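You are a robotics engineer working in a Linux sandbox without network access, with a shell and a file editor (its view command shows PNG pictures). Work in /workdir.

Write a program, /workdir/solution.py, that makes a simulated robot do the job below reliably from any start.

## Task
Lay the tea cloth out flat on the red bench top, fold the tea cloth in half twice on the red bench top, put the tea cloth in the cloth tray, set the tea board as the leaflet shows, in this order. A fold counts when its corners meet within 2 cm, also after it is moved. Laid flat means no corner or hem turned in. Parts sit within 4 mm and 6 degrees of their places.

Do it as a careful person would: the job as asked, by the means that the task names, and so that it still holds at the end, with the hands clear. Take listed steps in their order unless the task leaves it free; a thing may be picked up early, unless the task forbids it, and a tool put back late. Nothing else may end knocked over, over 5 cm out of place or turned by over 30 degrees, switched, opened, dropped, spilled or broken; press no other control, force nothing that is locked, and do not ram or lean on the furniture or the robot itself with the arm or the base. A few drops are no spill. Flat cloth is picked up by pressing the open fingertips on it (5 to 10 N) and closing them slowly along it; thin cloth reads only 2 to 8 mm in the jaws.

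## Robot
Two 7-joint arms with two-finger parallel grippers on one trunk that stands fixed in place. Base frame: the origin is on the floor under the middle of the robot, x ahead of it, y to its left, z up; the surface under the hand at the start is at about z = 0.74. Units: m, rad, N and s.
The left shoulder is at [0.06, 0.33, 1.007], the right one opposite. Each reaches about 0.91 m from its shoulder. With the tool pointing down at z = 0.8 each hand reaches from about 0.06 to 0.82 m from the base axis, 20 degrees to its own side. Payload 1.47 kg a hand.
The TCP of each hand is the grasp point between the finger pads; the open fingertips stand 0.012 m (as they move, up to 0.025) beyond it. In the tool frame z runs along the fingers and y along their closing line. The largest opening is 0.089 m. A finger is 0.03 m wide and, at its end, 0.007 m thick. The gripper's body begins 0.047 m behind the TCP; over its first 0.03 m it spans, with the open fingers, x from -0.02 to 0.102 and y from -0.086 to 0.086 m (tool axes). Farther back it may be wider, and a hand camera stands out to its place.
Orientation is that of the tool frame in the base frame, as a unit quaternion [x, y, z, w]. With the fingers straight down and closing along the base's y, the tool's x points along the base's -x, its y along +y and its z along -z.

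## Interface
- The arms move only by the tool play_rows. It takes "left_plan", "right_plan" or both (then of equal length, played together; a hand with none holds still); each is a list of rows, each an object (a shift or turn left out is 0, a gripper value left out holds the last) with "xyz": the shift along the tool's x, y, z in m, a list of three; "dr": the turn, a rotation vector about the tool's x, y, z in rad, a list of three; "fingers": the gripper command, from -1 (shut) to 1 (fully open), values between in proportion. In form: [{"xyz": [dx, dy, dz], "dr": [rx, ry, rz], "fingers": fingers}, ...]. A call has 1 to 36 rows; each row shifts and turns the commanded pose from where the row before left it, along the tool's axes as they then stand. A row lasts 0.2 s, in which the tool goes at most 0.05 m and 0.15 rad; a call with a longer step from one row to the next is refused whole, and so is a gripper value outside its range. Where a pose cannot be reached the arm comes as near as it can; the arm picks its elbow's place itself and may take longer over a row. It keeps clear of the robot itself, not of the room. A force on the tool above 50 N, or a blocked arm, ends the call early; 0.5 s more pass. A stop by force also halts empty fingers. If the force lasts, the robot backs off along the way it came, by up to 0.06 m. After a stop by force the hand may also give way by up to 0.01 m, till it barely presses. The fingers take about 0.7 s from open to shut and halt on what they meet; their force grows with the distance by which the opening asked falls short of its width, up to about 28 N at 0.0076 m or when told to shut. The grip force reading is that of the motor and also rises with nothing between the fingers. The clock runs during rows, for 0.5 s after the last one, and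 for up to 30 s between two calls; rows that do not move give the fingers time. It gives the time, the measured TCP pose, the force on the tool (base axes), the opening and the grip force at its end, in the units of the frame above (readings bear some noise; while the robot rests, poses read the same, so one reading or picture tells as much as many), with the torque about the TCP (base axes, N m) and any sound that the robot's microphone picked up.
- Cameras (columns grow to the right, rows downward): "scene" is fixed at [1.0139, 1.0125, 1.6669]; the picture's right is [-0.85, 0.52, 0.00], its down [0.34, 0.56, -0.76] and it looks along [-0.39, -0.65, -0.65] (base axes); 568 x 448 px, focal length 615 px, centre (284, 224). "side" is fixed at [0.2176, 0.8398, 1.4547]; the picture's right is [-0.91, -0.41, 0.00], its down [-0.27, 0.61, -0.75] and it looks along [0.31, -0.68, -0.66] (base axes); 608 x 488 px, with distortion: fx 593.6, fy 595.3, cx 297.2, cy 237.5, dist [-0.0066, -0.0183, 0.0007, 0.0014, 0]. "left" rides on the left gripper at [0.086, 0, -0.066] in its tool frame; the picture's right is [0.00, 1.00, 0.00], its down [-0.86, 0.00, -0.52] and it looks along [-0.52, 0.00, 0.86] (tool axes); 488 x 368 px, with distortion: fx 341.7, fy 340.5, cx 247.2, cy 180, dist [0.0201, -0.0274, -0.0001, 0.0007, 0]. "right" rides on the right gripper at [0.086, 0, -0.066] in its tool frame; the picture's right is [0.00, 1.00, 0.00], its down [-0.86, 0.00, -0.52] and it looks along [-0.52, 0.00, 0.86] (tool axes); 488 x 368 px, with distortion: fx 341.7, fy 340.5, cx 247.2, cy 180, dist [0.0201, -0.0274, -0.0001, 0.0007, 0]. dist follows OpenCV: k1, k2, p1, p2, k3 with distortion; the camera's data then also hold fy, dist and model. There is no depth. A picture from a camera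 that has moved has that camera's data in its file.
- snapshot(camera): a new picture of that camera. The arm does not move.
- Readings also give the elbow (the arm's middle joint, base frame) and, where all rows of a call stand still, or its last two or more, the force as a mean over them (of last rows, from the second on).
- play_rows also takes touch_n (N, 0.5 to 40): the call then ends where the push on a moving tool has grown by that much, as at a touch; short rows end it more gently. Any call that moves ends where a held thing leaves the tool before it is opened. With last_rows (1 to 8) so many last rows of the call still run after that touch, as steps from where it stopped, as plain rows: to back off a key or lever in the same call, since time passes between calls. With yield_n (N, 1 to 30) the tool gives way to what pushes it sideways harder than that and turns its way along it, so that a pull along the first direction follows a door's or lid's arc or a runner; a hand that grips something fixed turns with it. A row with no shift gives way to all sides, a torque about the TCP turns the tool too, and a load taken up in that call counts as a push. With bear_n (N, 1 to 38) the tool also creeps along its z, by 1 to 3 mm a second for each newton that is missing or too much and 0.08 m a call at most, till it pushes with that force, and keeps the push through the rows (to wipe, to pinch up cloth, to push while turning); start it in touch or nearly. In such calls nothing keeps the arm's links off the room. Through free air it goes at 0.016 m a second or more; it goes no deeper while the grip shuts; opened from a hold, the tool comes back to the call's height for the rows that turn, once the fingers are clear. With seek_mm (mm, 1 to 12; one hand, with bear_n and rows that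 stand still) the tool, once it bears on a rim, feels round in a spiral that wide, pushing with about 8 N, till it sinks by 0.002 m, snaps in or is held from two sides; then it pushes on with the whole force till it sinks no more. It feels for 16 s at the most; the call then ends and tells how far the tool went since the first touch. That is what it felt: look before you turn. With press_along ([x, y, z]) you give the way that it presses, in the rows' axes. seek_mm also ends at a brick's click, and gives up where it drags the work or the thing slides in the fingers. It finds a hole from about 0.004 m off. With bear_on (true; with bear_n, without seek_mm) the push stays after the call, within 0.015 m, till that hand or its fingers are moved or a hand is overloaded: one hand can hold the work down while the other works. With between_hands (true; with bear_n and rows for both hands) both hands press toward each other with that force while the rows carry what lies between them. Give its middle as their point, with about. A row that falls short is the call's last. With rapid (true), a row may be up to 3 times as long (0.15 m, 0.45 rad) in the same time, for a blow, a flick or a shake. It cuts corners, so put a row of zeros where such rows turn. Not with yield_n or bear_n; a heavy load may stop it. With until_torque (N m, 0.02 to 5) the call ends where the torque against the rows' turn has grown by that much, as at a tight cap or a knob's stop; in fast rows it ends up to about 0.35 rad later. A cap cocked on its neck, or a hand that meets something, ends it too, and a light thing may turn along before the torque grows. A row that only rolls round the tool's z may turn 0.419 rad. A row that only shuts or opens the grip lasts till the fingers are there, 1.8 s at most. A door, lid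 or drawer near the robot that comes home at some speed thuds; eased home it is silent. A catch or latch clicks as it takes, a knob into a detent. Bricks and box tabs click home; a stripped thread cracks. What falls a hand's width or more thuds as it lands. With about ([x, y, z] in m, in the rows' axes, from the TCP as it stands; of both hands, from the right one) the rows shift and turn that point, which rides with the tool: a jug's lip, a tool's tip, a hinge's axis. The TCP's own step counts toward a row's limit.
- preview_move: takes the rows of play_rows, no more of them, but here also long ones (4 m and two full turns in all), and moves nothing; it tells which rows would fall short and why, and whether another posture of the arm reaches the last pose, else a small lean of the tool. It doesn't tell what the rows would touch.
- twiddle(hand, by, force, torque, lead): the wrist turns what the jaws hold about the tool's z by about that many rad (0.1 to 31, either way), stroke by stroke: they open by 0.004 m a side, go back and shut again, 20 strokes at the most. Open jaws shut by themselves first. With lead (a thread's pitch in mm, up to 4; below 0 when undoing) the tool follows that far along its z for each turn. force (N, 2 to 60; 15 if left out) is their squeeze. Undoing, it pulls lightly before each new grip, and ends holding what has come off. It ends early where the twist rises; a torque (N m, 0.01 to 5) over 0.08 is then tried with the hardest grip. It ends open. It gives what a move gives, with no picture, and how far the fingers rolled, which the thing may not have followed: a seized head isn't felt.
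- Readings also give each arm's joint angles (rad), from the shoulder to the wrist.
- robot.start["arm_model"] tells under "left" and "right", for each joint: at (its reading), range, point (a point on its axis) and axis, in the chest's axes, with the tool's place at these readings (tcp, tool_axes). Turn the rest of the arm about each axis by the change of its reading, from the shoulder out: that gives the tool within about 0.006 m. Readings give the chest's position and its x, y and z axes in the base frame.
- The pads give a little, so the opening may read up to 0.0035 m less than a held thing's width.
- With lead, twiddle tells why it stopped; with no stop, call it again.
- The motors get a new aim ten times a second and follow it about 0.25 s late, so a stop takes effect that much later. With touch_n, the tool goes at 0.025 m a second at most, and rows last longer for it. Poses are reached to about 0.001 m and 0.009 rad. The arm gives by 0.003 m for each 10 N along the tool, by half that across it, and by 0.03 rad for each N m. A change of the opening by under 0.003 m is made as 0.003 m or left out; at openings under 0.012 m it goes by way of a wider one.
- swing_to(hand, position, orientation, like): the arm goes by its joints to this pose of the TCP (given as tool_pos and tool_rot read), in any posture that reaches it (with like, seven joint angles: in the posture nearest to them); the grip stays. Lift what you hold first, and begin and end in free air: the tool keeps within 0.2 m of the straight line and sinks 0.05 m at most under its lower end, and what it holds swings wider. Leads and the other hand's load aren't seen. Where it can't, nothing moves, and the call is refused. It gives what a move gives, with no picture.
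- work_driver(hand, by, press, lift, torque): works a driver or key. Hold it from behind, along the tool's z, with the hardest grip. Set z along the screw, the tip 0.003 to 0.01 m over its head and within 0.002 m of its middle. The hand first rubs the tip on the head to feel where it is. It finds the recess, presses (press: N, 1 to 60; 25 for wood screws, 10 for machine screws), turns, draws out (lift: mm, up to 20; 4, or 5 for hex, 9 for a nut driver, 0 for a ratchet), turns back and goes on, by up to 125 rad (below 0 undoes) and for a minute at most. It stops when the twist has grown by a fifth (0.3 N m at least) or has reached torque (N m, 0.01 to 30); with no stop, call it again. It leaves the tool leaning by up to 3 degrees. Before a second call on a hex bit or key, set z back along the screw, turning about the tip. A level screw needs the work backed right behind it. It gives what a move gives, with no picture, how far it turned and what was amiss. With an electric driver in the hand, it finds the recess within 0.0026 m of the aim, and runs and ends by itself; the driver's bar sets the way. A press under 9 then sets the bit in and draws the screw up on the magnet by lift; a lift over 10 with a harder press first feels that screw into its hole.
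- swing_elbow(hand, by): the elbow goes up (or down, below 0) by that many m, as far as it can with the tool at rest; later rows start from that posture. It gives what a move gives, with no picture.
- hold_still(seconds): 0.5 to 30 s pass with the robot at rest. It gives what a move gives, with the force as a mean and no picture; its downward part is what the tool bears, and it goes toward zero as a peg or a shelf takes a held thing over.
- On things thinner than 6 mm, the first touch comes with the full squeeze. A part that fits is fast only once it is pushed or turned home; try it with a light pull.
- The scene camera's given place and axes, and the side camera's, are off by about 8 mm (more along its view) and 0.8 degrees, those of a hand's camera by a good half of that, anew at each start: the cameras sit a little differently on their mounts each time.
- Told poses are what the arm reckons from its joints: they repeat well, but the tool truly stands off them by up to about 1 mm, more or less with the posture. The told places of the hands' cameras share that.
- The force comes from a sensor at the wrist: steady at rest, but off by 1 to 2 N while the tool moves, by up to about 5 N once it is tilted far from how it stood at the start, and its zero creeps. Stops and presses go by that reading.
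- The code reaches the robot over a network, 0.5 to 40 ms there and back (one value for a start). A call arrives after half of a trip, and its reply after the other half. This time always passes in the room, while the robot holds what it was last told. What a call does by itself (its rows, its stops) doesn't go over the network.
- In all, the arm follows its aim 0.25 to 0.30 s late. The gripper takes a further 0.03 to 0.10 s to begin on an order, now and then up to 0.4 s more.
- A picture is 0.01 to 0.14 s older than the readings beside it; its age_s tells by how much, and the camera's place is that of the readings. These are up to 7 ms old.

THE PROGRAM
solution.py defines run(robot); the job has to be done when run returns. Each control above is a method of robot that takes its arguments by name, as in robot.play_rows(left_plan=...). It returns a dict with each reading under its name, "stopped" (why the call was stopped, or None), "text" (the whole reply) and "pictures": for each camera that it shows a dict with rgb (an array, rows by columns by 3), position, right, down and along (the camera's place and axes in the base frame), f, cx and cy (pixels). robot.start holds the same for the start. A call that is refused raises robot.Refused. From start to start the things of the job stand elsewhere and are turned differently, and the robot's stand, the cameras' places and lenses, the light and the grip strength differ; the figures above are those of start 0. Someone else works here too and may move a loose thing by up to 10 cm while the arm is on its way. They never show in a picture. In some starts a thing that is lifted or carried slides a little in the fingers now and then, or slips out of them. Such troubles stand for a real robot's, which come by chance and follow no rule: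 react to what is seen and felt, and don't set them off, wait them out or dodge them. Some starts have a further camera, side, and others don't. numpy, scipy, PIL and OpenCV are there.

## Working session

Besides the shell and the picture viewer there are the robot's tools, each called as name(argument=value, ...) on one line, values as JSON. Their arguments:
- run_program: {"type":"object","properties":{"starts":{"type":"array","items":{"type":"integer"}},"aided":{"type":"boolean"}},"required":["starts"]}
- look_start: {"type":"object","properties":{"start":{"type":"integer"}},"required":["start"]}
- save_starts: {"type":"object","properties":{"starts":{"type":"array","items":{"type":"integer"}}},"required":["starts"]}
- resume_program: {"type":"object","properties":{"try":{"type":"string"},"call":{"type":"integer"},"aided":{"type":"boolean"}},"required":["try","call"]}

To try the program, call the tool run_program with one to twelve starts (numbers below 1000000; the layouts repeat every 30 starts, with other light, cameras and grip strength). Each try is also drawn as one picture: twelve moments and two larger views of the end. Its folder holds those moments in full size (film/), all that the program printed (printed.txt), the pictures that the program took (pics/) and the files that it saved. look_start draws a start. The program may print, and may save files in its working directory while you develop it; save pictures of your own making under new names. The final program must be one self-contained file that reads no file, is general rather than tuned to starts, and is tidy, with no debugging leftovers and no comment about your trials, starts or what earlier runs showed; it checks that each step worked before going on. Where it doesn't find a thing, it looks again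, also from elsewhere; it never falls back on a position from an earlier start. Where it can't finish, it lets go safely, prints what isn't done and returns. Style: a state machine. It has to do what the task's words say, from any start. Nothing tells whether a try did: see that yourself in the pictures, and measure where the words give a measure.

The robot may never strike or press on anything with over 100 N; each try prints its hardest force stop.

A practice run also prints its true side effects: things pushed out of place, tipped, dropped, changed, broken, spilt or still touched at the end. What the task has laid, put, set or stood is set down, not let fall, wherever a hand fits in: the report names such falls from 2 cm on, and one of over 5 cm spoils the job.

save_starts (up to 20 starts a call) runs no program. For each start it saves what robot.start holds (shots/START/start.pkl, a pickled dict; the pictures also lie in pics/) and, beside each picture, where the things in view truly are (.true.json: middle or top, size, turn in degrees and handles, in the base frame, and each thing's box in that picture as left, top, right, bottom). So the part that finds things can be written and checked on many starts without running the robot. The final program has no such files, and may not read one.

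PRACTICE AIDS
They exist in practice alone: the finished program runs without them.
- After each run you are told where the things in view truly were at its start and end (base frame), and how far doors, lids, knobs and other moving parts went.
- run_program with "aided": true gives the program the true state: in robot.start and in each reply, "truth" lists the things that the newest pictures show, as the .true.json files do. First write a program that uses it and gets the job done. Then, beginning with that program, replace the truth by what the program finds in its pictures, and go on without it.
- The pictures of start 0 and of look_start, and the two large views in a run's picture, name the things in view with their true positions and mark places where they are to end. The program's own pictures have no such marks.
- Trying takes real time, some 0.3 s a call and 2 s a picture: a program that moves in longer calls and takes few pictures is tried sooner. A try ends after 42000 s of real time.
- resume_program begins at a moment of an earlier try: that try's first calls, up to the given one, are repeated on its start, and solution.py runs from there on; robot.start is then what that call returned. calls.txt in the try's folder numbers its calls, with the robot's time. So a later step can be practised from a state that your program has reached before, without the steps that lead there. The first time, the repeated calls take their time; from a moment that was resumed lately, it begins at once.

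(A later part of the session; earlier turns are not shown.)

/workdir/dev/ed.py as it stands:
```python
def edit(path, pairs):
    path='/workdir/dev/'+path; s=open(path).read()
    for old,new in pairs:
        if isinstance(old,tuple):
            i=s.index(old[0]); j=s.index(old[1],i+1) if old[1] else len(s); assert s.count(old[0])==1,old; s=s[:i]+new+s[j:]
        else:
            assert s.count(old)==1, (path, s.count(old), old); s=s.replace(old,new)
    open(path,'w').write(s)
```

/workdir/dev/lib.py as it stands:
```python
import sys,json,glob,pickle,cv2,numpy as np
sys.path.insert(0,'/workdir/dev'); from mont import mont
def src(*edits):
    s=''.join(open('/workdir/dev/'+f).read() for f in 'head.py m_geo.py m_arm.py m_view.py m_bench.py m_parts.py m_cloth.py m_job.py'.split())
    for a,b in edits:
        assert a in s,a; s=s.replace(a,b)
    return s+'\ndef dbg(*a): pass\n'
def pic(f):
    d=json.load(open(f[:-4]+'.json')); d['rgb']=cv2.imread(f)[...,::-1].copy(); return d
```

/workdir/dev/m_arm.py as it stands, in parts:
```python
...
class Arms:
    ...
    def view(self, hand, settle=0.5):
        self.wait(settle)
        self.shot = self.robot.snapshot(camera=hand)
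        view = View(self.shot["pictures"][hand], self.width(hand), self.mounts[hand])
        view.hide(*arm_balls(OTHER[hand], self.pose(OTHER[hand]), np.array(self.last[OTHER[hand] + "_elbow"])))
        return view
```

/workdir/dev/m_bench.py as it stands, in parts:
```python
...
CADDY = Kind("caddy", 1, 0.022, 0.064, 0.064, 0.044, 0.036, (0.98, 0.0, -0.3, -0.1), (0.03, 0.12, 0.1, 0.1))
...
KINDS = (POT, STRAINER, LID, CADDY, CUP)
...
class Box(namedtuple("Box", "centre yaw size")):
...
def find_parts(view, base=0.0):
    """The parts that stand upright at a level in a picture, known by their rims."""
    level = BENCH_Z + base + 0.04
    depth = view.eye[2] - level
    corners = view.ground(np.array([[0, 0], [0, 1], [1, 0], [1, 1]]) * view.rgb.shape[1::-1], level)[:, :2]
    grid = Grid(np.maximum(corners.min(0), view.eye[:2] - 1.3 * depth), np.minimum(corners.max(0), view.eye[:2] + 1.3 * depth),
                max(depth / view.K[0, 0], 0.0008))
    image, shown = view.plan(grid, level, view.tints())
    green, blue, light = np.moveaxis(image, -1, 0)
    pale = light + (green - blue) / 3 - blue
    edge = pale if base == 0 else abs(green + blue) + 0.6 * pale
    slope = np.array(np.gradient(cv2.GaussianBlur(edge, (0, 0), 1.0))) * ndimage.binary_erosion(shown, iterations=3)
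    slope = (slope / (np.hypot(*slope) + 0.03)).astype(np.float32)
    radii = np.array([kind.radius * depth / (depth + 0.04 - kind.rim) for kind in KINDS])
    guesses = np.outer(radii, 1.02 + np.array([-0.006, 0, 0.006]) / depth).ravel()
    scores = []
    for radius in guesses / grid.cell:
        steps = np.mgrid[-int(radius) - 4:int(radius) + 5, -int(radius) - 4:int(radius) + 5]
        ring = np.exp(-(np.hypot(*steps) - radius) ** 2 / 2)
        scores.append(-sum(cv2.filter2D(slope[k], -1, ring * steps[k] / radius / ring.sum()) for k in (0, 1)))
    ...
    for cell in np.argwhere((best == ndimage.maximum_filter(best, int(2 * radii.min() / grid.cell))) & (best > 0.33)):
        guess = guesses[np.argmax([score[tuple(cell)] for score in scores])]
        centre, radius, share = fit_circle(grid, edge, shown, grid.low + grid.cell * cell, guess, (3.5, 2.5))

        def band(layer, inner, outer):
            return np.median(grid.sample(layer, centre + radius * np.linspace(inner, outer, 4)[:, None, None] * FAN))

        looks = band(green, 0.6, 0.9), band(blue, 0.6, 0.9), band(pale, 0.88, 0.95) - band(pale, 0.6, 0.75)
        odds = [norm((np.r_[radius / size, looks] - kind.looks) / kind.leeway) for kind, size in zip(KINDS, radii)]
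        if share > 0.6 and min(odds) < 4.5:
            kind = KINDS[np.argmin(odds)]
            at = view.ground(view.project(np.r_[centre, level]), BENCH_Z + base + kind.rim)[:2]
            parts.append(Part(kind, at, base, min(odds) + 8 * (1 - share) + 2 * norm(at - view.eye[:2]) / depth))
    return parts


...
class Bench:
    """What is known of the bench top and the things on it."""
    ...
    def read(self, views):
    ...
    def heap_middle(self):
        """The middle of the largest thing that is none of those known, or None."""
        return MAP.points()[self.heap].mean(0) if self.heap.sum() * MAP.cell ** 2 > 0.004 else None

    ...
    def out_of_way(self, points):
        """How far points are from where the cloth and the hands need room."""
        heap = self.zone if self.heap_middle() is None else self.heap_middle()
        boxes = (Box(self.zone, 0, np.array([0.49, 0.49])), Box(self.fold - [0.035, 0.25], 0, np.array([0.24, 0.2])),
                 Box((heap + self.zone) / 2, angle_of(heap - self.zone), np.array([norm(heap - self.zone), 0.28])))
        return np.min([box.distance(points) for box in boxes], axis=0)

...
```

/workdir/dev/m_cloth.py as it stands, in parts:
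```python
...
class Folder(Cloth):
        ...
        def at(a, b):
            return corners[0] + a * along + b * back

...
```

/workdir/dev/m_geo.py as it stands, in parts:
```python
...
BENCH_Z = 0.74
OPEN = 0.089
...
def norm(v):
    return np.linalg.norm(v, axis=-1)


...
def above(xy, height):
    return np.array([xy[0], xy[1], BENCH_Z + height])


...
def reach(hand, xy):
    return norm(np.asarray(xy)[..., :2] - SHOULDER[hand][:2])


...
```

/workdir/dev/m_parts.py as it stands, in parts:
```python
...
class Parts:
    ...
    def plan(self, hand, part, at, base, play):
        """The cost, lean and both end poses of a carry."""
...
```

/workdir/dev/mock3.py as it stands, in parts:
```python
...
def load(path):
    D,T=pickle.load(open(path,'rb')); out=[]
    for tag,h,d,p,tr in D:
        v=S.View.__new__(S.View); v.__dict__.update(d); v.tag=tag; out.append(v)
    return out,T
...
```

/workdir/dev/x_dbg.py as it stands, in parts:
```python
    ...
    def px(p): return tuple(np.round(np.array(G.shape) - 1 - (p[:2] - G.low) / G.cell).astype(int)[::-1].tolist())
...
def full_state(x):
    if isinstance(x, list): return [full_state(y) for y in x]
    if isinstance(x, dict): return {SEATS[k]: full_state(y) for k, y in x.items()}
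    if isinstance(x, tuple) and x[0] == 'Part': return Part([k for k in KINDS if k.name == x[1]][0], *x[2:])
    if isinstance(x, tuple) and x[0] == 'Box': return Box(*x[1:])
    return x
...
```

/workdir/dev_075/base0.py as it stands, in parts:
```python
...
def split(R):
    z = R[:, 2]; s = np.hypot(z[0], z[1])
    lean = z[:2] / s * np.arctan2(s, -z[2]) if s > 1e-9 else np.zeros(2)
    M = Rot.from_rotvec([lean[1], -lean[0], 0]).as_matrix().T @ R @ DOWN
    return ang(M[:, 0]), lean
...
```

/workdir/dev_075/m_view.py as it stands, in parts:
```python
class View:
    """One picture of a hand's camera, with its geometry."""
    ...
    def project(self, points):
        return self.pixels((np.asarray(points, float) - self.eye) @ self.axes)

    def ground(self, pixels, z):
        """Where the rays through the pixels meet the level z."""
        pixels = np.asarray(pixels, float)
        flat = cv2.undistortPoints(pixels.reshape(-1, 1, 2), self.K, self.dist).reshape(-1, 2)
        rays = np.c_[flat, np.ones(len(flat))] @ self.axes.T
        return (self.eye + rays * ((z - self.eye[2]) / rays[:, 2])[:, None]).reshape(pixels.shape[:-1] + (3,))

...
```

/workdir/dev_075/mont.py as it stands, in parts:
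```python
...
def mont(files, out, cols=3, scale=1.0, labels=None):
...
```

View /workdir/view/a.png

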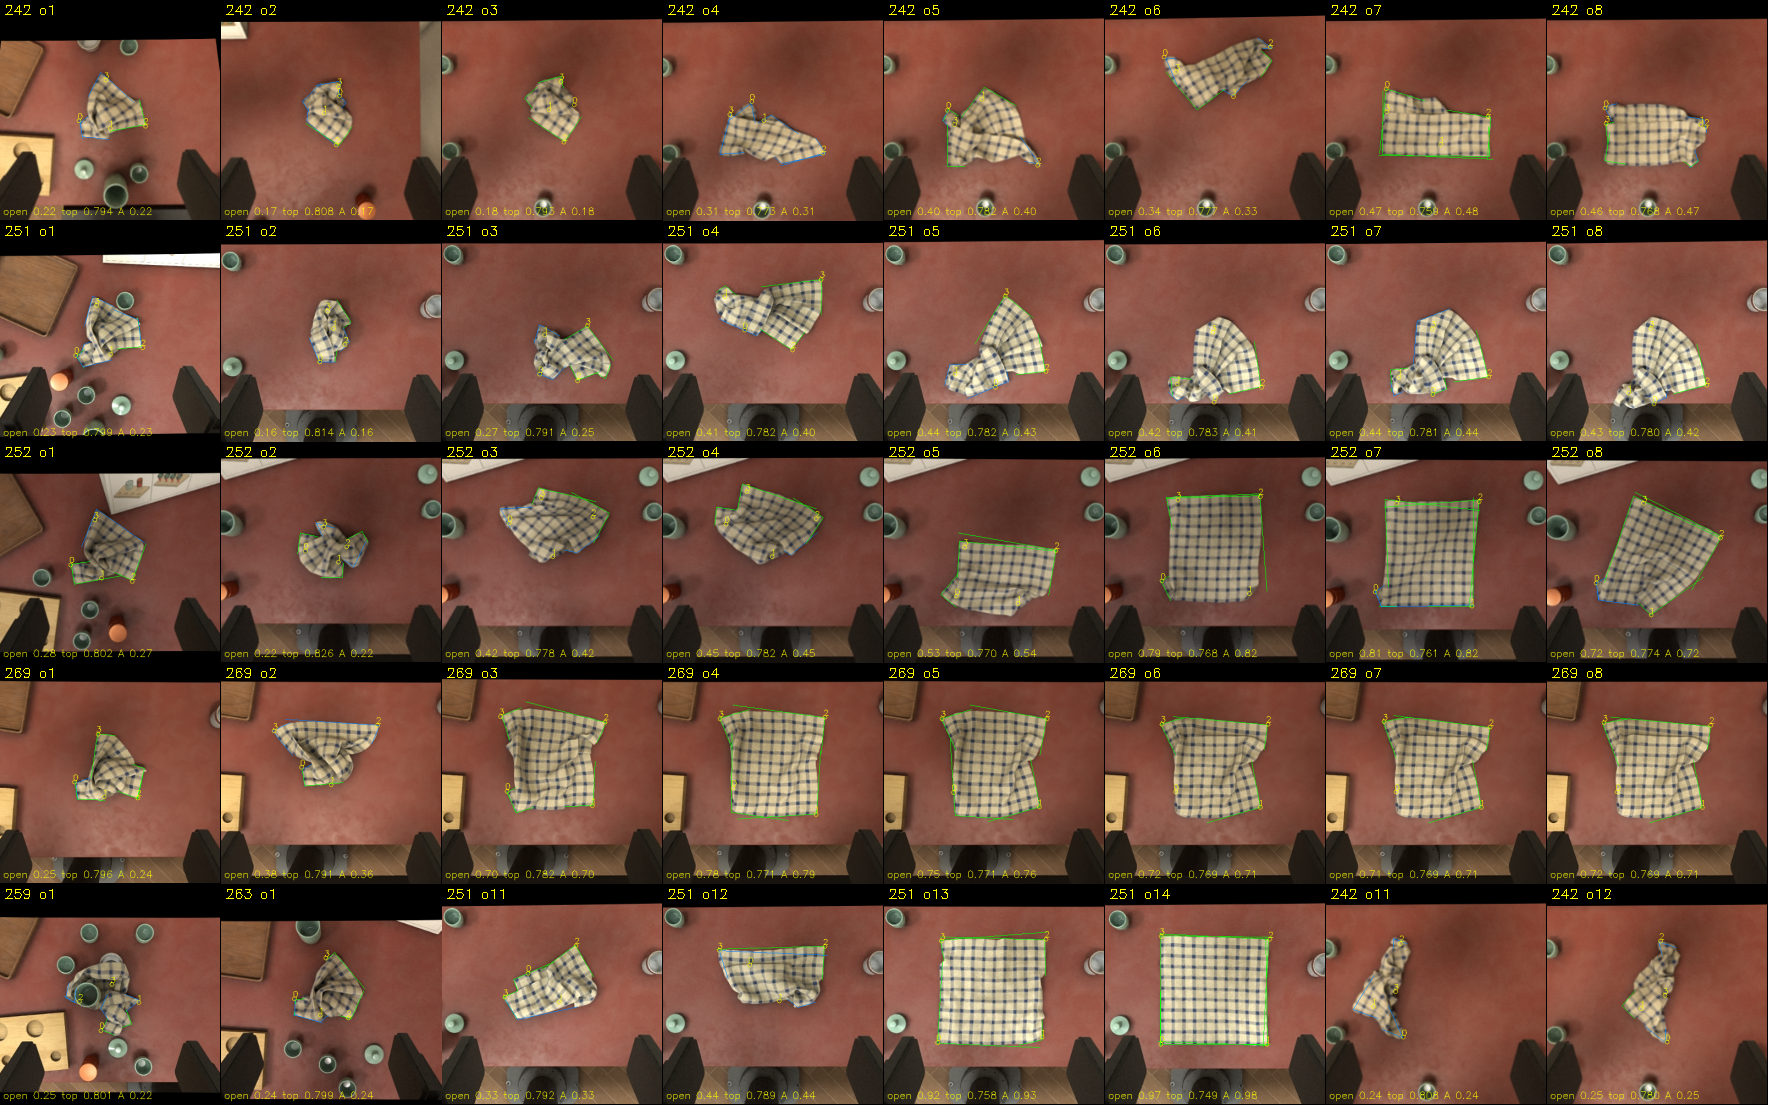

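```bash
cd /workdir; ls runs | tail -3; cat > /tmp/why.py <<'Q'
import sys; sys.path.insert(0,'/workdir/dev')
from lib import *
exec(src()); exec(open('/workdir/dev/x_dbg.py').read().split('def flat_state')[1].join(['def flat_state','']).split('def enter')[0])
for s in (242,251,252,259,263):
    for f in sorted(glob.glob('/workdir/runs/083_start%d/state*.pkl'%s),key=lambda f:float(f.split('state')[-1][:-4])):
        st,n,mounts,rest,B,keep=pickle.load(open(f,'rb'))
        if st=='shift_heap':
            b=Bench(None); b.__dict__.update({k:full_state(v) for k,v in B.items()})
            print(s,'near %.2f'%b.near,'zone',b.zone,'heap',b.heap_middle(),'n',len(b.loose),[(p.kind.name,p.at.round(3).tolist(),round(float(b.out_of_way(p.at)),3),round(float(reach('left',p.at)),2),round(float(reach('right',p.at)),2)) for p in b.loose if b.out_of_way(p.at)<0])
Q
python3 /tmp/why.py
```

```text
084_start245
085_start245
086_start245
242 near 0.17 zone [0.485 0.   ] heap [0.438 0.329] n 7 []
251 near 0.33 zone [ 0.525 -0.05 ] heap [0.644 0.242] n 8 [('cup', [0.726, 0.201], -0.007, 0.68, 0.85)]
252 near 0.28 zone [0.48 0.02] heap [0.567 0.31 ] n 7 []
259 near 0.32 zone [0.52 0.  ] heap [0.567 0.349] n 7 []
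263 near 0.23 zone [ 0.455 -0.045] heap [0.52  0.324] n 7 []
```

```bash
cd /workdir; ls runs/083_start252/pics | head -8; cat > /tmp/why.py <<'Q'
import sys; sys.path.insert(0,'/workdir/dev')
from lib import *
exec(src()); exec(open('/workdir/dev/x_dbg.py').read().split('def flat_state')[1].join(['def flat_state','']).split('def enter')[0])
for s in (242,252,259,263):
    F=sorted(glob.glob('/workdir/runs/083_start%d/state*.pkl'%s),key=lambda f:float(f.split('state')[-1][:-4]))
    out=[]
    for f in F[1:14]:
        st,n,mounts,rest,B,keep=pickle.load(open(f,'rb'))
        L=full_state(B['loose']); out.append('%s%d'%(st[:2],len(L)))
        if st=='shift_heap':
            print(s,out,[(p.kind.name,p.at.round(2).tolist()) for p in L])
            v,low,t=pickle.load(open('/workdir/runs/083_start%d/sight01.pkl'%s,'rb'))
Q
python3 /tmp/why.py; for s in 242 252 263; do grep -m14 "relay\|TROUBLE\|zone" runs/083_start$s/log.txt | cut -c1-110; echo; done
```

```text
000_left.json
000_left.png
000_right.json
000_right.png
000_scene.json
000_scene.png
000_side.json
000_side.png
242 ['cl7', 'cl7', 'cl7', 'cl7', 'cl7', 'cl7', 'sh7'] [('cup', [0.28, 0.26]), ('pot', [0.24, 0.32]), ('cup', [0.6, 0.28]), ('strainer', [0.62, 0.38]), ('caddy', [0.3, -0.26]), ('lid', [0.28, 0.4]), ('cup', [0.23, 0.02])]
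252 ['cl7', 'cl7', 'cl7', 'cl7', 'cl7', 'cl7', 'cl7', 'sh7'] [('lid', [0.68, -0.24]), ('strainer', [0.48, 0.76]), ('cup', [0.5, 0.48]), ('caddy', [0.37, 0.29]), ('cup', [0.58, -0.24]), ('cup', [0.34, 0.38]), ('cup', [0.42, 0.36])]
259 ['cl8', 'cl8', 'cl8', 'cl8', 'cl8', 'cl8', 'cl8', 'su8', 'cl7', 'cl7', 'sh7'] [('lid', [0.42, 0.33]), ('cup', [0.72, 0.4]), ('cup', [0.72, 0.26]), ('cup', [0.64, 0.46]), ('cup', [0.38, 0.26]), ('pot', [0.56, 0.4]), ('caddy', [0.38, 0.4])]
263 ['cl8', 'cl8', 'cl8', 'cl8', 'su8', 'cl7', 'cl7', 'cl7', 'sh7'] [('cup', [0.5, 0.78]), ('cup', [0.38, 0.42]), ('lid', [0.35, 0.21]), ('strainer', [0.72, -0.14]), ('cup', [0.34, 0.33]), ('pot', [0.68, 0.38]), ('cup', [0.28, 0.28])]
zone [.485 .   ] near .17 far .745 parts 7
relay cup right [.303 .018] [.28 .26]
relay pot right [.318 .137] [.24 .32]
relay caddy left [ .349 -.105] [ .3  -.26]
relay cup left [.422 .095] [.6  .28]
relay strainer left [ .579 -.063] [.62 .38]
relay cup left [ .248 -.131] [.38 .26]
TROUBLE a move was stopped: stopped in row 10 (right hand): the arm was blocked (forearm on something outside)
TROUBLE in let_go a move was stopped: stopped in row 3 (right hand): the arm was blocked; the commanded pose i
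TROUBLE no tip of the hanging cloth shows [.483 .001 1.229] [ .443 -.208  .993] call 418

zone [.48 .02] near .275 far .7 parts 7
relay cup right [ .549 -.235] [ .58 -.24]
relay cup left [ .477 -.127] [.42 .36]
relay cup left [.336 .15 ] [.34 .38]
relay cup left [.431 .161] [.5  .48]
relay strainer left [.595 .094] [.48 .76]
relay lid right [ .492 -.009] [ .68 -.24]
relay pot left [ .587 -.125] [.54 .28]
TROUBLE the left hand fell short [.345 .053 .763] [ .517 -.122  .77 ] call 288
TROUBLE the cloth does not open from this corner [.409 .05  1.136] [ .347 -.151  .77 ] call 447

zone [ .455 -.045] near .22 far .675 parts 8
relay pot left [.595 .208] [.68 .38]
relay cup right [.358 .126] [.28 .28]
relay cup left [ .336 -.188] [.38 .42]
relay caddy right [ .316 -.038] [ .72 -.12]
TROUBLE the grip on the caddy is not right [.42  .578 1.08 ] [ .318 -.04   .849] call 104
relay strainer right [ .496 -.149] [ .72 -.14]
relay cup left [.473 .019] [.5  .78]
relay caddy right [ .33  -.104] [.46 .22]
```

```bash
cd /workdir; for s in 242 252 259 263; do echo $s; python3 - $s <<'Q'
import sys,json,glob
s=int(sys.argv[1])%30
T={}
for f in glob.glob('/workdir/shots/%d/pics/*.true.json'%s)+glob.glob('/workdir/shots/%d/*.true.json'%s):
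    d=json.load(open(f)); d=d if isinstance(d,list) else d.get('things',d)
    for t in d:
        if 'centre' in t: T[(t['name'],tuple(round(x,2) for x in t['centre'][:2]))]=1
print([k for k in T if 'board' not in k[0] and 'tray' not in k[0]])
Q
done; sed -n '/relay caddy right .* \[ .72/,/shift_heap/p' runs/083_start263/log.txt | cut -c1-170 | head -40; sed -n '/relay pot left/,/shift_heap/p' runs/083_start252/log.txt | cut -c1-170
```

```text
242
[('tea cloth', (0.42, 0.33)), ('brewing pot', (0.32, 0.14)), ('leaf caddy', (0.35, -0.1)), ('tasting cup', (0.23, 0.03)), ('tasting cup', (0.42, 0.1)), ('tasting cup', (0.25, -0.13)), ('tasting cup', (0.3, 0.02)), ('tea strainer', (0.58, -0.06)), ('pot lid', (0.28, 0.4))]
252
[('tea cloth', (0.55, 0.32)), ('brewing pot', (0.59, -0.13)), ('leaf caddy', (0.37, 0.29)), ('tasting cup', (0.55, -0.24)), ('tasting cup', (0.43, 0.16)), ('tasting cup', (0.47, -0.13)), ('tasting cup', (0.34, 0.15)), ('tea strainer', (0.6, 0.09)), ('pot lid', (0.49, -0.01)), ('leaflet', (0.82, 0.13))]
259
[('tea cloth', (0.51, 0.28)), ('brewing pot', (0.49, 0.17)), ('leaf caddy', (0.42, 0.05)), ('tasting cup', (0.59, 0.1)), ('tasting cup', (0.5, -0.02)), ('tasting cup', (0.71, 0.19)), ('tasting cup', (0.61, -0.06)), ('tea strainer', (0.46, -0.17)), ('pot lid', (0.42, 0.33))]
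263
[('tea cloth', (0.51, 0.33)), ('brewing pot', (0.59, 0.2)), ('leaf caddy', (0.32, -0.04)), ('tasting cup', (0.34, 0.33)), ('tasting cup', (0.34, -0.19)), ('tasting cup', (0.36, 0.13)), ('tasting cup', (0.48, 0.02)), ('tea strainer', (0.5, -0.15)), ('pot lid', (0.36, 0.21))]
relay caddy right [ .316 -.038] [ .72 -.12]
width .0
TROUBLE the grip on the caddy is not right [.42  .578 1.08 ] [ .318 -.04   .849] call 104
> survey call 107 t 175.5 wall 194
> clear call 128 t 200.7 wall 225
relay strainer right [ .496 -.149] [ .72 -.14]
  strainer [ .499 -.15 ] seen lean .00 twists .0 .0 (array([-2.5  .4]) 0 [.74 .785]) t 205.2
   carry 18 top .000 w .058 lean 0 gap .010 [ .498 -.15   .808  3.53 ] [ .72  -.14   .798  3.422]
   hover [.1 .6]
> clear call 144 t 226.3 wall 257
relay cup left [.473 .019] [.5  .78]
   carry 54 top .038 w .0428 lean 0 gap .010 [.398 .38  .829 3.288] [.5   .78  .781 3.938]
   hover [-.2 -.9]
> clear call 162 t 267.0 wall 304
straighten via home left [-1.766 -.283  1.011]
> shift_heap call 166 t 276.5 wall 312
relay pot left [ .587 -.125] [.54 .28]
   carry 31 top .000 w .0567 lean 0 gap .010 [ .59  -.126  .806  2.435] [.54  .28  .796 3.038]
   hover [-.3  .7]
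> clear call 199 t 337.2 wall 568
> judge call 200 t 341.0 wall 571
  o2 sides [140 129 180 127] area .223 cuts [ 50  50 -35  15] dent 36 true (0.22 array([82 95 48 83]) array([114 104]))
> draw_hem call 204 t 350.0 wall 578
pairs [['2/59' '0/50'] ['1/43' '2/59'] ['2/59' '3/22']]
draw cost .31
   pressed | l [.509 .082 .747] w0.0136 | r [ .511 -.054  .747] w0.0143 stopped in row 12 (r
   drawn | l [.59  .144 .742] w0.0143 | r [ .591 -.105  .744] w0.0136 
> judge call 212 t 370.5 wall 645
  o3 sides [173 223 181 238] area .422 cuts [12 -3 50 50] dent 41 true (0.42 array([112 150 153 149]) array([229 163]))
> draw_hem call 216 t 378.9 wall 652
pairs [['3/28' '0/46'] ['2/46' '3/28'] ['0/46' '1/66']]
draw cost 1.06
   pressed | l [.595 .135 .746] w0.0136 | r [.634 .052 .748] w0.0127 stopped in row 11 (r
   drawn | l [.591 .148 .741] w0.0143 | r [ .593 -.102  .743] w0.0136 
straighten left [-1.468 -.197  .777]
> judge call 225 t 404.1 wall 725
  o4 sides [219 216 242 162] area .448 cuts [ 2  7  2 50] dent 28 true (0.45 array([106 154 158 203]) array([246 190]))
hem cost 3.84
> draw_hem call 229 t 411.7 wall 731
pairs [['0/53' '1/51']]
draw cost .83
   pressed | l [.584 .153 .746] w0.0136 | r [ .495 -.021  .747] w0.0127 stopped in row 12 (r
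   drawn | l [.37  .148 .745] w0.0139 | r [ .375 -.104  .743] w0.0143 
> judge call 237 t 433.2 wall 807
  o5 sides [262 200 268 185] area .538 cuts [50  2  2 14] dent 38 true (0.53 array([136 169 178 249]) array([299 212]))
hem cost 1.24
> lay_anew call 241 t 440.6 wall 814
hem cost 1.24
   held | l [.491 .048 .761] w0.004 | r [ .477 -.082  .763] w0.0028 
stretch .12704703748612237 .15254814904965855
> judge call 256 t 477.7 wall 991
  o6 sides [246 292 251 284] area .819 cuts [12  5  9 19] dent 16 true (0.79 array([225 241 268 225]) array([353 323]))
> smooth call 260 t 485.3 wall 998
   pulled | l [.622 .14  .742] w0.0139 | r [ .366 -.071  .741] w0.0139 
   swept | r [ .339 -.093  .743] w0.0136 
   pulled | l [.388 .136 .743] w0.0139 | r [ .626 -.091  .742] w0.0139 
   swept | l [.346 .175 .744] w0.0139 
> judge call 278 t 530.6 wall 1131
  o7 sides [248 285 245 287] area .822 cuts [ 4  8  7 50] dent 16 true (0.81 array([249 267 287 225]) array([376 348]))
hem cost 4.47
> draw_hem call 282 t 538.9 wall 1138
pairs [['2/4' '1/3']]
draw cost 1.20
   pressed | l [ .366 -.063  .746] w0.0133 | r [ .61  -.081  .746] w0.0136 stopped in row 12 (r
SHORT left [ .37   .157  .77  -3.071 -.    -.3  ] [ .345  .053  .763 -2.248  .227 -.214] [-2.203 -.148 3.067 2.747 .389 -.066 1.37]
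TROUBLE the left hand fell short [.345 .053 .763] [ .517 -.122  .77 ] call 288
straighten via home left [-1.988  .902  2.028]
> judge call 297 t 575.6 wall 1220
  o8 sides [207 265 264 292] area .720 cuts [50 10  7 50] dent 26 true (0.72 array([253 174 284 230]) array([362 306]))
hem cost .42
> lay_anew call 301 t 583.8 wall 1228
hem cost .42
   held | l [.375 .024 .763] w0.0028 | r [ .488 -.082  .762] w0.0031 
stretch .1481515699866435 .17115616468794767
> judge call 316 t 619.2 wall 1390
  o9 sides [249 255 257 257] area .732 cuts [ 5  1  5 -1] dent 30 true (0.71 array([238 159 261 230]) array([306 321]))
hem cost 5.64
> take_up call 320 t 628.3 wall 1398
   held | l [.406 .045 .762] w0.0019 
> hang call 327 t 651.3 wall 1488
votes 3.399491366072774 [-.004  .004  .048]
tip [-.004  .004 -.207] err [-.013  .009 -.011] depths [.133 .163 .196 .211]
   air | l [.48  .02  1.078] w0.0019 | r [.487 .032 .878] w0.0015 
> hang call 358 t 689.2 wall 1730
votes 5.589533253271519 [.004 .04  .06 ]
tip [ .004  .04  -.368] err [ .002  .008 -.004] depths [-.028  .21   .249  .364]
> open_kite call 379 t 707.5 wall 1805
  o10 sides [339 150 256  88] area .316 cuts [50 50 50  1] dent 18 true (0.33 array([162 268 107 197]) array([356 124]))
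kite .0 [.12 .028]
   held | l [.461 .081 .762] w0.0043 
stretch .2696800341298735 .3233464775764033
  o11 sides [311  99 371 150] area .348 cuts [50 50 50 50] dent 64 true (0.35 array([223 258 117 173]) array([373  64]))
> open_kite call 402 t 765.0 wall 2146
  o12 sides [296 100 222 121] area .270 cuts [ 9 50 50 50] dent 34 true (0.31 array([168 176 206 207]) array([365  92]))
kite 3.141592653589793 [.164 .124]
   held | l [ .494 -.033  .762] w0.0031 
stretch .22259349207848422 .287787263221195
  o13 sides [110 324 204 103] area .267 cuts [28 50  0 50] dent 18 true (0.27 array([170 186 198 175]) array([327  49]))
> open_kite call 425 t 824.9 wall 2580
  o14 sides [316 106 343 112] area .355 cuts [50 50 50 -4] dent 38 true (0.37 array([180 263 125 199]) array([374  86]))
kite .0 [.13 .108]
   held | l [.48  .091 .763] w0.0047 
stretch .2902787915139793 .3365179997750203
  o15 sides [308 107 331 101] area .328 cuts [50 50 50 50] dent 39 true (0.33 array([204 249 132 179]) array([368  48]))
> open_kite call 447 t 882.7 wall 2944
TROUBLE the cloth does not open from this corner [.409 .05  1.136] [ .347 -.151  .77 ] call 447
ELBOW 453 [-.016 -.49   1.246] [ .901 -.74  -.867] [ .4   -.46   1.078]
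straighten right [ .901 -.74  -.867]
> judge call 454 t 897.1 wall 2980
  o16 sides [364 171 264  97] area .339 cuts [50 50 50 50] dent 17 true (0.34 array([224 268 132 179]) array([384  48]))
hem cost 1.09
> lay_anew call 458 t 904.8 wall 2986
hem cost 1.09
   held | l [.408 .032 .765] w0.0059 | r [ .344 -.09   .764] w0.0037 
stretch .13101411896742163 .16357137717586887
> judge call 473 t 942.0 wall 3221
  o17 sides [150 320 116 246] area .352 cuts [ 50  50 -12   4] dent 41 true (0.36 array([181 217 197 229]) array([337  42]))
> slide_heap call 477 t 950.2 wall 3229
slide [-.091 -.042] .07170759152943983
   pressed | l [.561 .056 .742] w0.0304 stopped in row 13 (l
   drawn | l [.472 .012 .742] w0.0304 
> judge call 483 t 968.7 wall 3273
  o18 sides [241 160 278 131] area .394 cuts [50 50  8 50] dent 49 true (0.39 array([212 230 175 208]) array([346  41]))
> draw_hem call 487 t 977.7 wall 3281
pairs [['3/7' '2/5'] ['0/5' '3/7']]
draw cost 1.91
   pressed | l [.567 .066 .746] w0.0136 | r [.415 .155 .746] w0.0139 stopped in row 12 (r
   drawn | l [.37  .151 .744] w0.0139 | r [ .373 -.108  .74 ] w0.0149 
ELBOW 494 [ .185 -.474  1.236] [-1.134  .653  1.447] [ .373 -.117  .793]
straighten via home right [-2.615  .527  2.47 ]
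> judge call 498 t 1014.6 wall 3367
  o19 sides [108 212 384 238] area .480 cuts [50 50 50 -3] dent 17 true (0.48 array([234 251 236 292]) array([363  65]))
hem cost .03
> lay_anew call 502 t 1023.6 wall 3375
hem cost .03
   held | l [.369 .105 .766] w0.0037 | r [ .378 -.063  .765] w0.0031 
stretch .16344061069768695 .1842418079569161
> judge call 517 t 1060.0 wall 3596
  o20 sides [157 188 371 212] area .437 cuts [50 50 50 50] dent 46 true (0.44 array([233 263 203 250]) array([350  58]))
hem cost 2.07
> lay_anew call 521 t 1069.0 wall 3604
hem cost 2.07
   held | l [.344 .087 .765] w0.0047 | r [ .344 -.035  .765] w0.0053 
stretch .11802647208060837 .15052390930123147
> judge call 536 t 1105.3 wall 3812
```

```bash
cd /workdir; ls runs/083_start263/pics/*.png | sed 's/.*\///' | tr '\n' ' ' | cut -c1-900; echo; cat > /tmp/miss.py <<'Q'
import sys; sys.path.insert(0,'/workdir/dev')
from lib import *
exec(src(("        if share > 0.6 and min(odds) < 4.5:","        if norm(view.ground(view.project(np.r_[centre, level]), BENCH_Z + 0.055)[:2] - WANT) < 0.025: print('   cand', KINDS[np.argmin(odds)].name, 'share %.2f odds %.1f' % (share, min(odds)), np.r_[radius / radii[np.argmin(odds)], looks], 'score %.2f' % best[tuple(cell)])\n        if share > 0.6 and min(odds) < 4.5:")))
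ims=[]
for s,WANT,lo,hi in ((242,(.232,.026),1,20),(252,(.587,-.125),1,20),(263,(.33,-.104),107,128)):
    for f in sorted(glob.glob('/workdir/runs/083_start%d/pics/*.png'%s)):
        n=int(f.split('/')[-1][:3])
        if lo<=n<=hi and ('left' in f or 'right' in f):
            v=View(pic(f),OPEN); px=v.project(above(WANT,0.05))
            if 0<px[0]<488 and 0<px[1]<368:
                print(s,f[-13:],px.round(),[(p.kind.name,round(p.doubt,1)) for p in find_parts(v) if norm(p.at-WANT)<0.02])
                im=cv2.copyMakeBorder(v.rgb[...,::-1]*(0.5+0.5*(v.clear>0))[...,None],50,50,50,50,0).astype(np.uint8); x,y=px.astype(int); cv2.imwrite('/tmp/m%d.png'%len(ims),im[y:y+100,x:x+100]); ims.append('/tmp/m%d.png'%len(ims))
mont(ims,'/workdir/view/a.png',8,2.0,[str(i) for i in range(len(ims))])
Q
python3 /tmp/miss.py
```

```text
000_left.png 000_right.png 000_scene.png 000_side.png 006_left.png 008_right.png 012_left.png 014_right.png 018_left.png 020_right.png 023_left.png 026_right.png 033_left.png 036_left.png 040_left.png 044_left.png 047_left.png 051_left.png 056_left.png 078_right.png 100_left.png 122_right.png 136_left.png 138_right.png 141_left.png 143_right.png 147_left.png 149_right.png 152_left.png 154_right.png 159_right.png 179_left.png 202_left.png 217_left.png 219_right.png 223_left.png 225_right.png 228_left.png 230_right.png 233_left.png 235_right.png 241_right.png 259_left.png 276_left.png 297_left.png 318_left.png 338_left.png 351_left.png 364_left.png 377_left.png 393_right.png 396_right.png 399_right.png 402_right.png 406_right.png 409_right.png 412_right.png 415_right.png 418_right.png 428_left.png 431_left.png 434_left.png 438_left.png 441_left.png 444_left.png 447_left.png 450_left.png 45

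242 /006_left.png [456. 290.] []
242 008_right.png [ 15. 295.] []
   cand lid share 0.47 odds 4.9 [ 0.91   0.538 -0.064 -0.129] score 0.35
252 008_right.png [98. 20.] []
   cand lid share 0.53 odds 4.8 [ 1.138  0.608 -0.092 -0.167] score 0.39
252 014_right.png [114. 251.] []
   cand pot share 0.56 odds 1.5 [ 1.061  0.667 -0.016  0.578] score 0.47
252 020_right.png [357. 252.] []
263 122_right.png [338. 252.] []
```

```bash
cd /workdir; sed -i 's/(242,(.232,.026),1,20),(252,(.587,-.125),1,20),(263,(.33,-.104),107,128)/(242,(.232,.026),1,27),(252,(.587,-.125),1,27),(263,(.33,-.104),136,155)/' /tmp/miss.py; python3 /tmp/miss.py
```

```text
242 /006_left.png [456. 290.] []
242 008_right.png [ 15. 295.] []
   cand cup share 0.91 odds 1.3 [1.068 0.681 0.015 0.53 ] score 0.73
242 026_right.png [244. 294.] [('cup', np.float64(2.7))]
   cand lid share 0.47 odds 4.9 [ 0.91   0.538 -0.064 -0.129] score 0.35
252 008_right.png [98. 20.] []
   cand lid share 0.53 odds 4.8 [ 1.138  0.608 -0.092 -0.167] score 0.39
252 014_right.png [114. 251.] []
   cand pot share 0.56 odds 1.5 [ 1.061  0.667 -0.016  0.578] score 0.47
252 020_right.png [357. 252.] []
   cand lid share 0.59 odds 3.1 [ 0.961  0.647  0.    -0.281] score 0.59
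252 026_right.png [358.  24.] []
   cand lid share 1.00 odds 4.1 [ 0.934  0.537  0.034 -0.124] score 0.85
263 138_right.png [145. 254.] []
263 154_right.png [388. 251.] []
```

View /workdir/view/a.png

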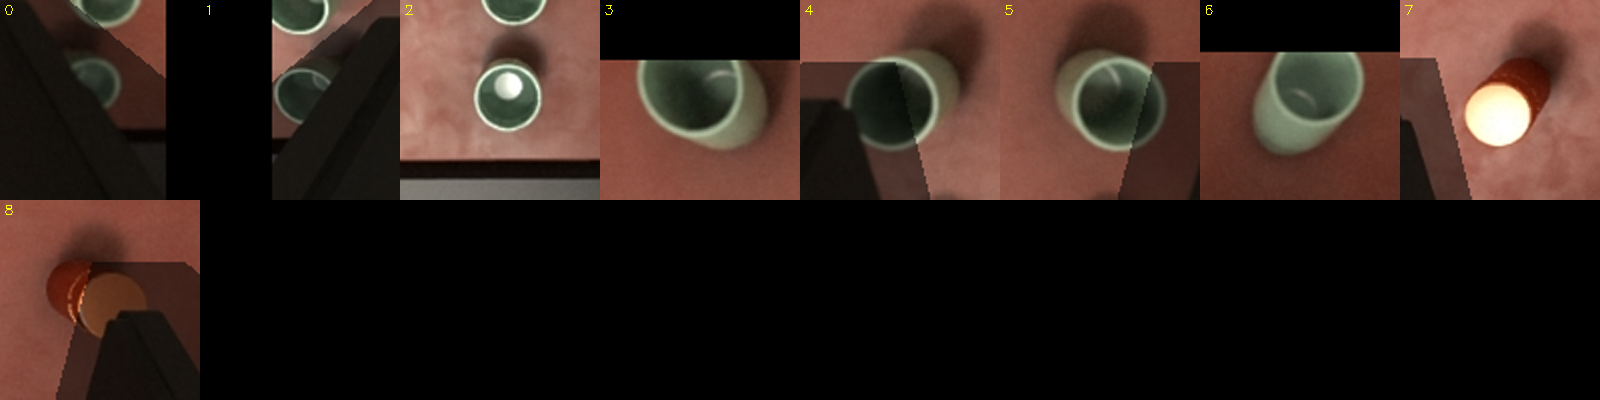

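```bash
cd /workdir; cat > /tmp/lid.py <<'Q'
import sys; sys.path.insert(0,'/workdir/dev')
from lib import *
exec(src(("        if share > 0.6 and min(odds) < 4.5:","        if norm(view.ground(view.project(np.r_[centre, level]), BENCH_Z + 0.08)[:2] - WANT) < 0.02: print('   cand', KINDS[np.argmin(odds)].name, 'share %.2f odds %.1f' % (share, min(odds)), np.r_[radius / radii[2], looks], 'score %.2f' % best[tuple(cell)], 1000*(view.ground(view.project(np.r_[centre, level]), BENCH_Z + 0.08)[:2] - WANT))\n        if share > 0.6 and min(odds) < 4.5:")))
ims=[]
for f in sorted(glob.glob('/workdir/runs/0[78]*/board0[2-8].pkl')):
    d,b,T=pickle.load(open(f,'rb')); v=View.__new__(View); v.__dict__.update(d)
    L=[t for t in T or [] if t['name']=='pot lid' and t['centre'][2]>0.8]
    if not L: continue
    WANT=np.array(L[0]['centre'][:2]); print(f[13:],[(p.kind.name,round(p.doubt,1)) for p in find_parts(v,0.07) if norm(p.at-WANT)<0.02])
    x,y=v.project(above(WANT,0.08)).astype(int); im=cv2.copyMakeBorder(v.rgb[...,::-1],50,50,50,50,0); cv2.imwrite('/tmp/m%d.png'%len(ims),im[y:y+100,x:x+100]); ims.append('/tmp/m%d.png'%len(ims))
for s in (250,255):
    for f in sorted(glob.glob('/workdir/runs/083_start%d/pics/*left.png'%s))[-14:]:
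        v=View(pic(f),OPEN); T=pickle.load(open(sorted(glob.glob('/workdir/runs/083_start%d/board0*.pkl'%s))[-1],'rb'))[2]
        WANT=np.array([t for t in T if t['name']=='pot lid'][0]['centre'][:2])
        if norm(v.eye-above(WANT,0.1))<0.24:
            print(f[13:]); find_parts(v,0.07); x,y=v.project(above(WANT,0.08)).astype(int); im=cv2.copyMakeBorder(v.rgb[...,::-1],80,80,80,80,0); cv2.imwrite('/tmp/m%d.png'%len(ims),cv2.resize(im[y:y+160,x:x+160],(100,100))); ims.append('/tmp/m%d.png'%len(ims))
mont(ims[-16:],'/workdir/view/a.png',8,2.0,[str(i) for i in range(len(ims))])
Q
python3 /tmp/lid.py
```

```text
   cand lid share 0.53 odds 1.7 [1.057 0.647 0.021 0.   ] score 0.52 [ 2.565 -0.229]
/083_start250/board02.pkl []
   cand lid share 0.53 odds 1.8 [1.054 0.638 0.02  0.016] score 0.52 [2.402 0.399]
/083_start250/board03.pkl []
   cand lid share 1.00 odds 1.9 [ 0.967  0.672  0.025 -0.051] score 0.58 [-1.687  2.313]
/083_start255/board02.pkl [('lid', np.float64(2.1))]
   cand lid share 0.56 odds 2.2 [ 1.077  0.659  0.026 -0.183] score 0.60 [1.536 2.165]
/083_start255/board03.pkl []
   cand lid share 1.00 odds 1.8 [ 0.972  0.642 -0.012 -0.061] score 0.59 [-0.999  1.262]
/083_start261/board03.pkl [('lid', np.float64(2.0))]
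   cand lid share 1.00 odds 1.7 [ 0.974  0.643 -0.012 -0.074] score 0.61 [-1.129  1.448]
/083_start261/board04.pkl [('lid', np.float64(1.9))]
   cand lid share 1.00 odds 1.7 [ 0.974  0.643 -0.013 -0.064] score 0.60 [-1.059  1.375]
/083_start261/board05.pkl [('lid', np.float64(1.9))]
   cand lid share 1.00 odds 1.7 [ 0.974  0.642 -0.011 -0.061] score 0.61 [-1.056  0.876]
/083_start261/board06.pkl [('lid', np.float64(1.9))]
   cand lid share 1.00 odds 1.6 [ 0.975  0.647 -0.001 -0.066] score 0.62 [-1.005  1.517]
/083_start261/board07.pkl [('lid', np.float64(1.8))]
   cand lid share 1.00 odds 1.6 [ 0.975  0.664  0.015 -0.072] score 0.62 [-1.04   1.471]
/083_start261/board08.pkl [('lid', np.float64(1.8))]
/083_start250/pics/601_left.png
   cand cup share 0.97 odds 4.2 [ 1.141  0.583 -0.001 -0.077] score 0.72 [-2.798 -2.142]
/083_start250/pics/636_left.png
   cand cup share 1.00 odds 4.2 [ 1.144  0.562 -0.003  0.002] score 0.76 [-3.196 -2.191]
/083_start255/pics/594_left.png
   cand lid share 0.97 odds 6.0 [ 1.168  0.67   0.047 -0.361] score 0.73 [-2.789  2.915]
/083_start255/pics/597_left.png
   cand lid share 1.00 odds 5.1 [ 1.168  0.605  0.008 -0.144] score 0.73 [ 0.763 -0.16 ]
/083_start255/pics/628_left.png
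   cand lid share 0.91 odds 5.3 [ 1.16   0.642  0.026 -0.29 ] score 0.61 [0.074 2.471]
/083_start255/pics/632_left.png
   cand cup share 1.00 odds 6.3 [ 1.167  0.672  0.041 -0.418] score 0.71 [-2.877  2.775]
/083_start255/pics/635_left.png
   cand lid share 0.97 odds 5.4 [ 1.168  0.608  0.011 -0.249] score 0.70 [ 0.982 -0.432]
/083_start255/pics/638_left.png
   cand lid share 1.00 odds 4.9 [ 1.157  0.645  0.037 -0.229] score 0.68 [-0.217  2.501]
/083_start255/pics/641_left.png
   cand lid share 0.94 odds 5.8 [ 1.162  0.669  0.04  -0.353] score 0.71 [-2.567  3.013]
/083_start255/pics/644_left.png
   cand lid share 0.97 odds 5.1 [ 1.165  0.616  0.015 -0.207] score 0.70 [1.331 0.152]
/083_start255/pics/647_left.png
   cand lid share 0.94 odds 4.9 [ 1.156  0.641  0.037 -0.241] score 0.68 [-0.317  2.558]
```

View /workdir/view/a.png

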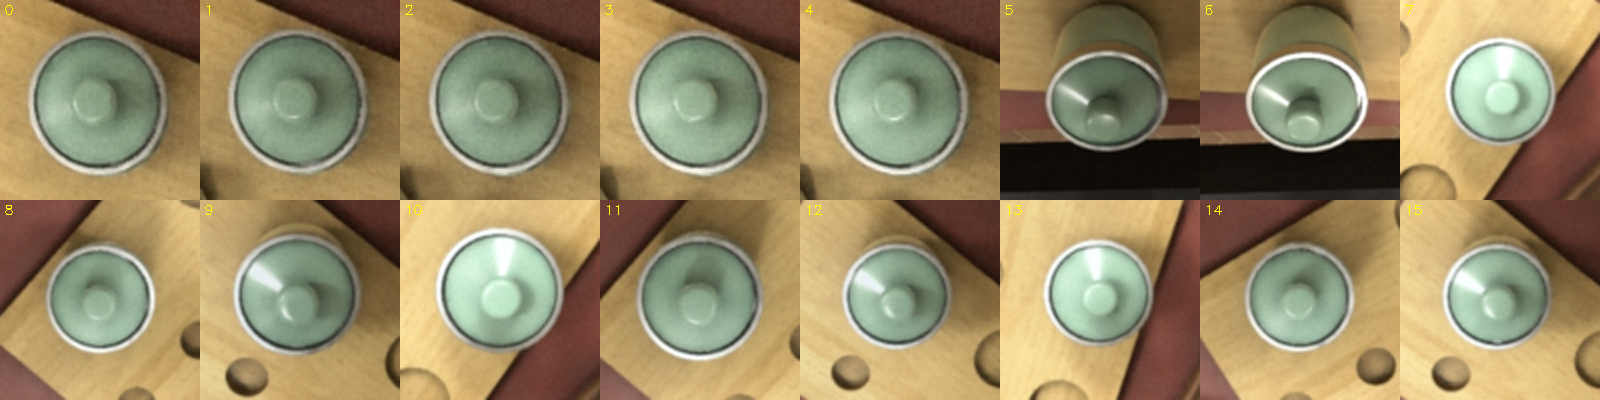

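```bash
cd /workdir; cat > /tmp/ed1.py <<'Q'
import sys; sys.path.insert(0,'/workdir/dev')
from ed import edit
edit('m_bench.py',[("    edge = pale if base == 0 else abs(green + blue) + 0.6 * pale\n",
"    edge = pale if base == 0 else abs(green + blue) + 0.6 * pale if base < 0.06 else 2 * (green - blue) + 0.3 * light\n    glare = view.plan(grid, level)[0].min(-1) > 185\n"),
("        odds = [norm(","        if band(glare.astype(np.float32), 0, 0.9) > 0.5 and base < 0.06 and abs(radius / radii[KINDS.index(CADDY)] - 1) < 0.05:\n            looks = CADDY.looks[1:]\n        odds = [norm(")])
Q
python3 /tmp/ed1.py; python3 /tmp/lid.py | cut -c1-130 | grep -v "^/083_start255/pics\|^/083_start261/board0[4-8]"; python3 - <<'Q'
import cv2,numpy as np
im=cv2.imread('/workdir/runs/083_start263/pics/138_right.png'); print(im[250:258:3,137:156:3,::-1].reshape(-1,3).tolist())
Q
python3 /tmp/miss.py | tail -3
```

```text
   cand lid share 1.00 odds 1.2 [ 0.984  0.649  0.014 -0.093] score 0.72 [-0.542 -0.105]
/083_start250/board02.pkl [('lid', np.float64(2.0))]
   cand lid share 0.88 odds 1.2 [ 0.986  0.641  0.013 -0.079] score 0.71 [-0.599  0.233]
/083_start250/board03.pkl [('lid', np.float64(3.0))]
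   cand lid share 1.00 odds 0.9 [ 0.999  0.671  0.028 -0.095] score 0.74 [-1.745  2.344]
/083_start255/board02.pkl [('lid', np.float64(1.1))]
   cand lid share 1.00 odds 0.8 [ 1.     0.664  0.02  -0.114] score 0.74 [-1.541  2.5  ]
/083_start255/board03.pkl [('lid', np.float64(1.0))]
   cand lid share 1.00 odds 1.0 [ 1.001  0.642 -0.009 -0.123] score 0.74 [-0.917  1.398]
/083_start261/board03.pkl [('lid', np.float64(1.2))]
   cand lid share 1.00 odds 1.1 [ 1.005  0.642 -0.011 -0.146] score 0.73 [-1.127  1.629]
   cand lid share 1.00 odds 1.0 [ 1.004  0.642 -0.011 -0.128] score 0.74 [-1.049  1.535]
   cand lid share 1.00 odds 1.0 [ 1.003  0.642 -0.01  -0.129] score 0.74 [-0.99   0.912]
   cand lid share 1.00 odds 0.8 [ 1.004  0.646 -0.001 -0.121] score 0.74 [-0.988  1.685]
   cand lid share 1.00 odds 0.7 [ 1.006  0.663  0.015 -0.128] score 0.74 [-1.007  1.593]
/083_start250/pics/601_left.png
   cand lid share 0.88 odds 2.1 [ 0.979  0.599 -0.026 -0.117] score 0.75 [-2.079 -1.168]
/083_start250/pics/636_left.png
   cand lid share 0.88 odds 2.5 [ 0.979  0.569 -0.014 -0.115] score 0.75 [-2.431 -1.301]
   cand lid share 0.97 odds 0.8 [ 1.02   0.681  0.031 -0.096] score 0.72 [-2.701  3.257]
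   cand lid share 1.00 odds 1.1 [ 1.009  0.612  0.001 -0.105] score 0.75 [0.914 0.191]
   cand lid share 0.97 odds 0.3 [ 1.012  0.65   0.017 -0.081] score 0.72 [0.286 2.835]
   cand lid share 1.00 odds 0.9 [ 1.021  0.681  0.029 -0.121] score 0.72 [-2.854  3.014]
   cand lid share 1.00 odds 1.1 [ 1.011  0.614 -0.01  -0.111] score 0.75 [ 1.201 -0.148]
   cand lid share 0.97 odds 0.5 [ 1.006  0.653  0.03  -0.094] score 0.71 [0.089 2.798]
   cand lid share 1.00 odds 0.9 [ 1.015  0.68   0.031 -0.13 ] score 0.72 [-2.374  3.227]
   cand lid share 1.00 odds 0.9 [ 1.008  0.624  0.001 -0.121] score 0.75 [1.511 0.413]
   cand lid share 0.97 odds 0.5 [ 1.007  0.652  0.027 -0.112] score 0.72 [0.057 2.895]
[[253, 233, 175], [255, 241, 184], [255, 245, 192], [255, 246, 193], [255, 245, 189], [255, 237, 181], [174, 102, 62], [255, 251, 200], [255, 255, 212], [255, 255, 218], [255, 255, 219], [254, 253, 216], [255, 255, 211], [255, 250, 200], [255, 255, 222], [255, 255, 231], [255, 255, 235], [255, 255, 234], [253, 254, 232], [255, 254, 229], [255, 254, 217]]
   cand caddy share 1.00 odds 0.7 [ 0.96  0.   -0.3  -0.1 ] score 0.85
263 138_right.png [145. 254.] [('caddy', np.float64(1.5))]
263 154_right.png [388. 251.] []
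```

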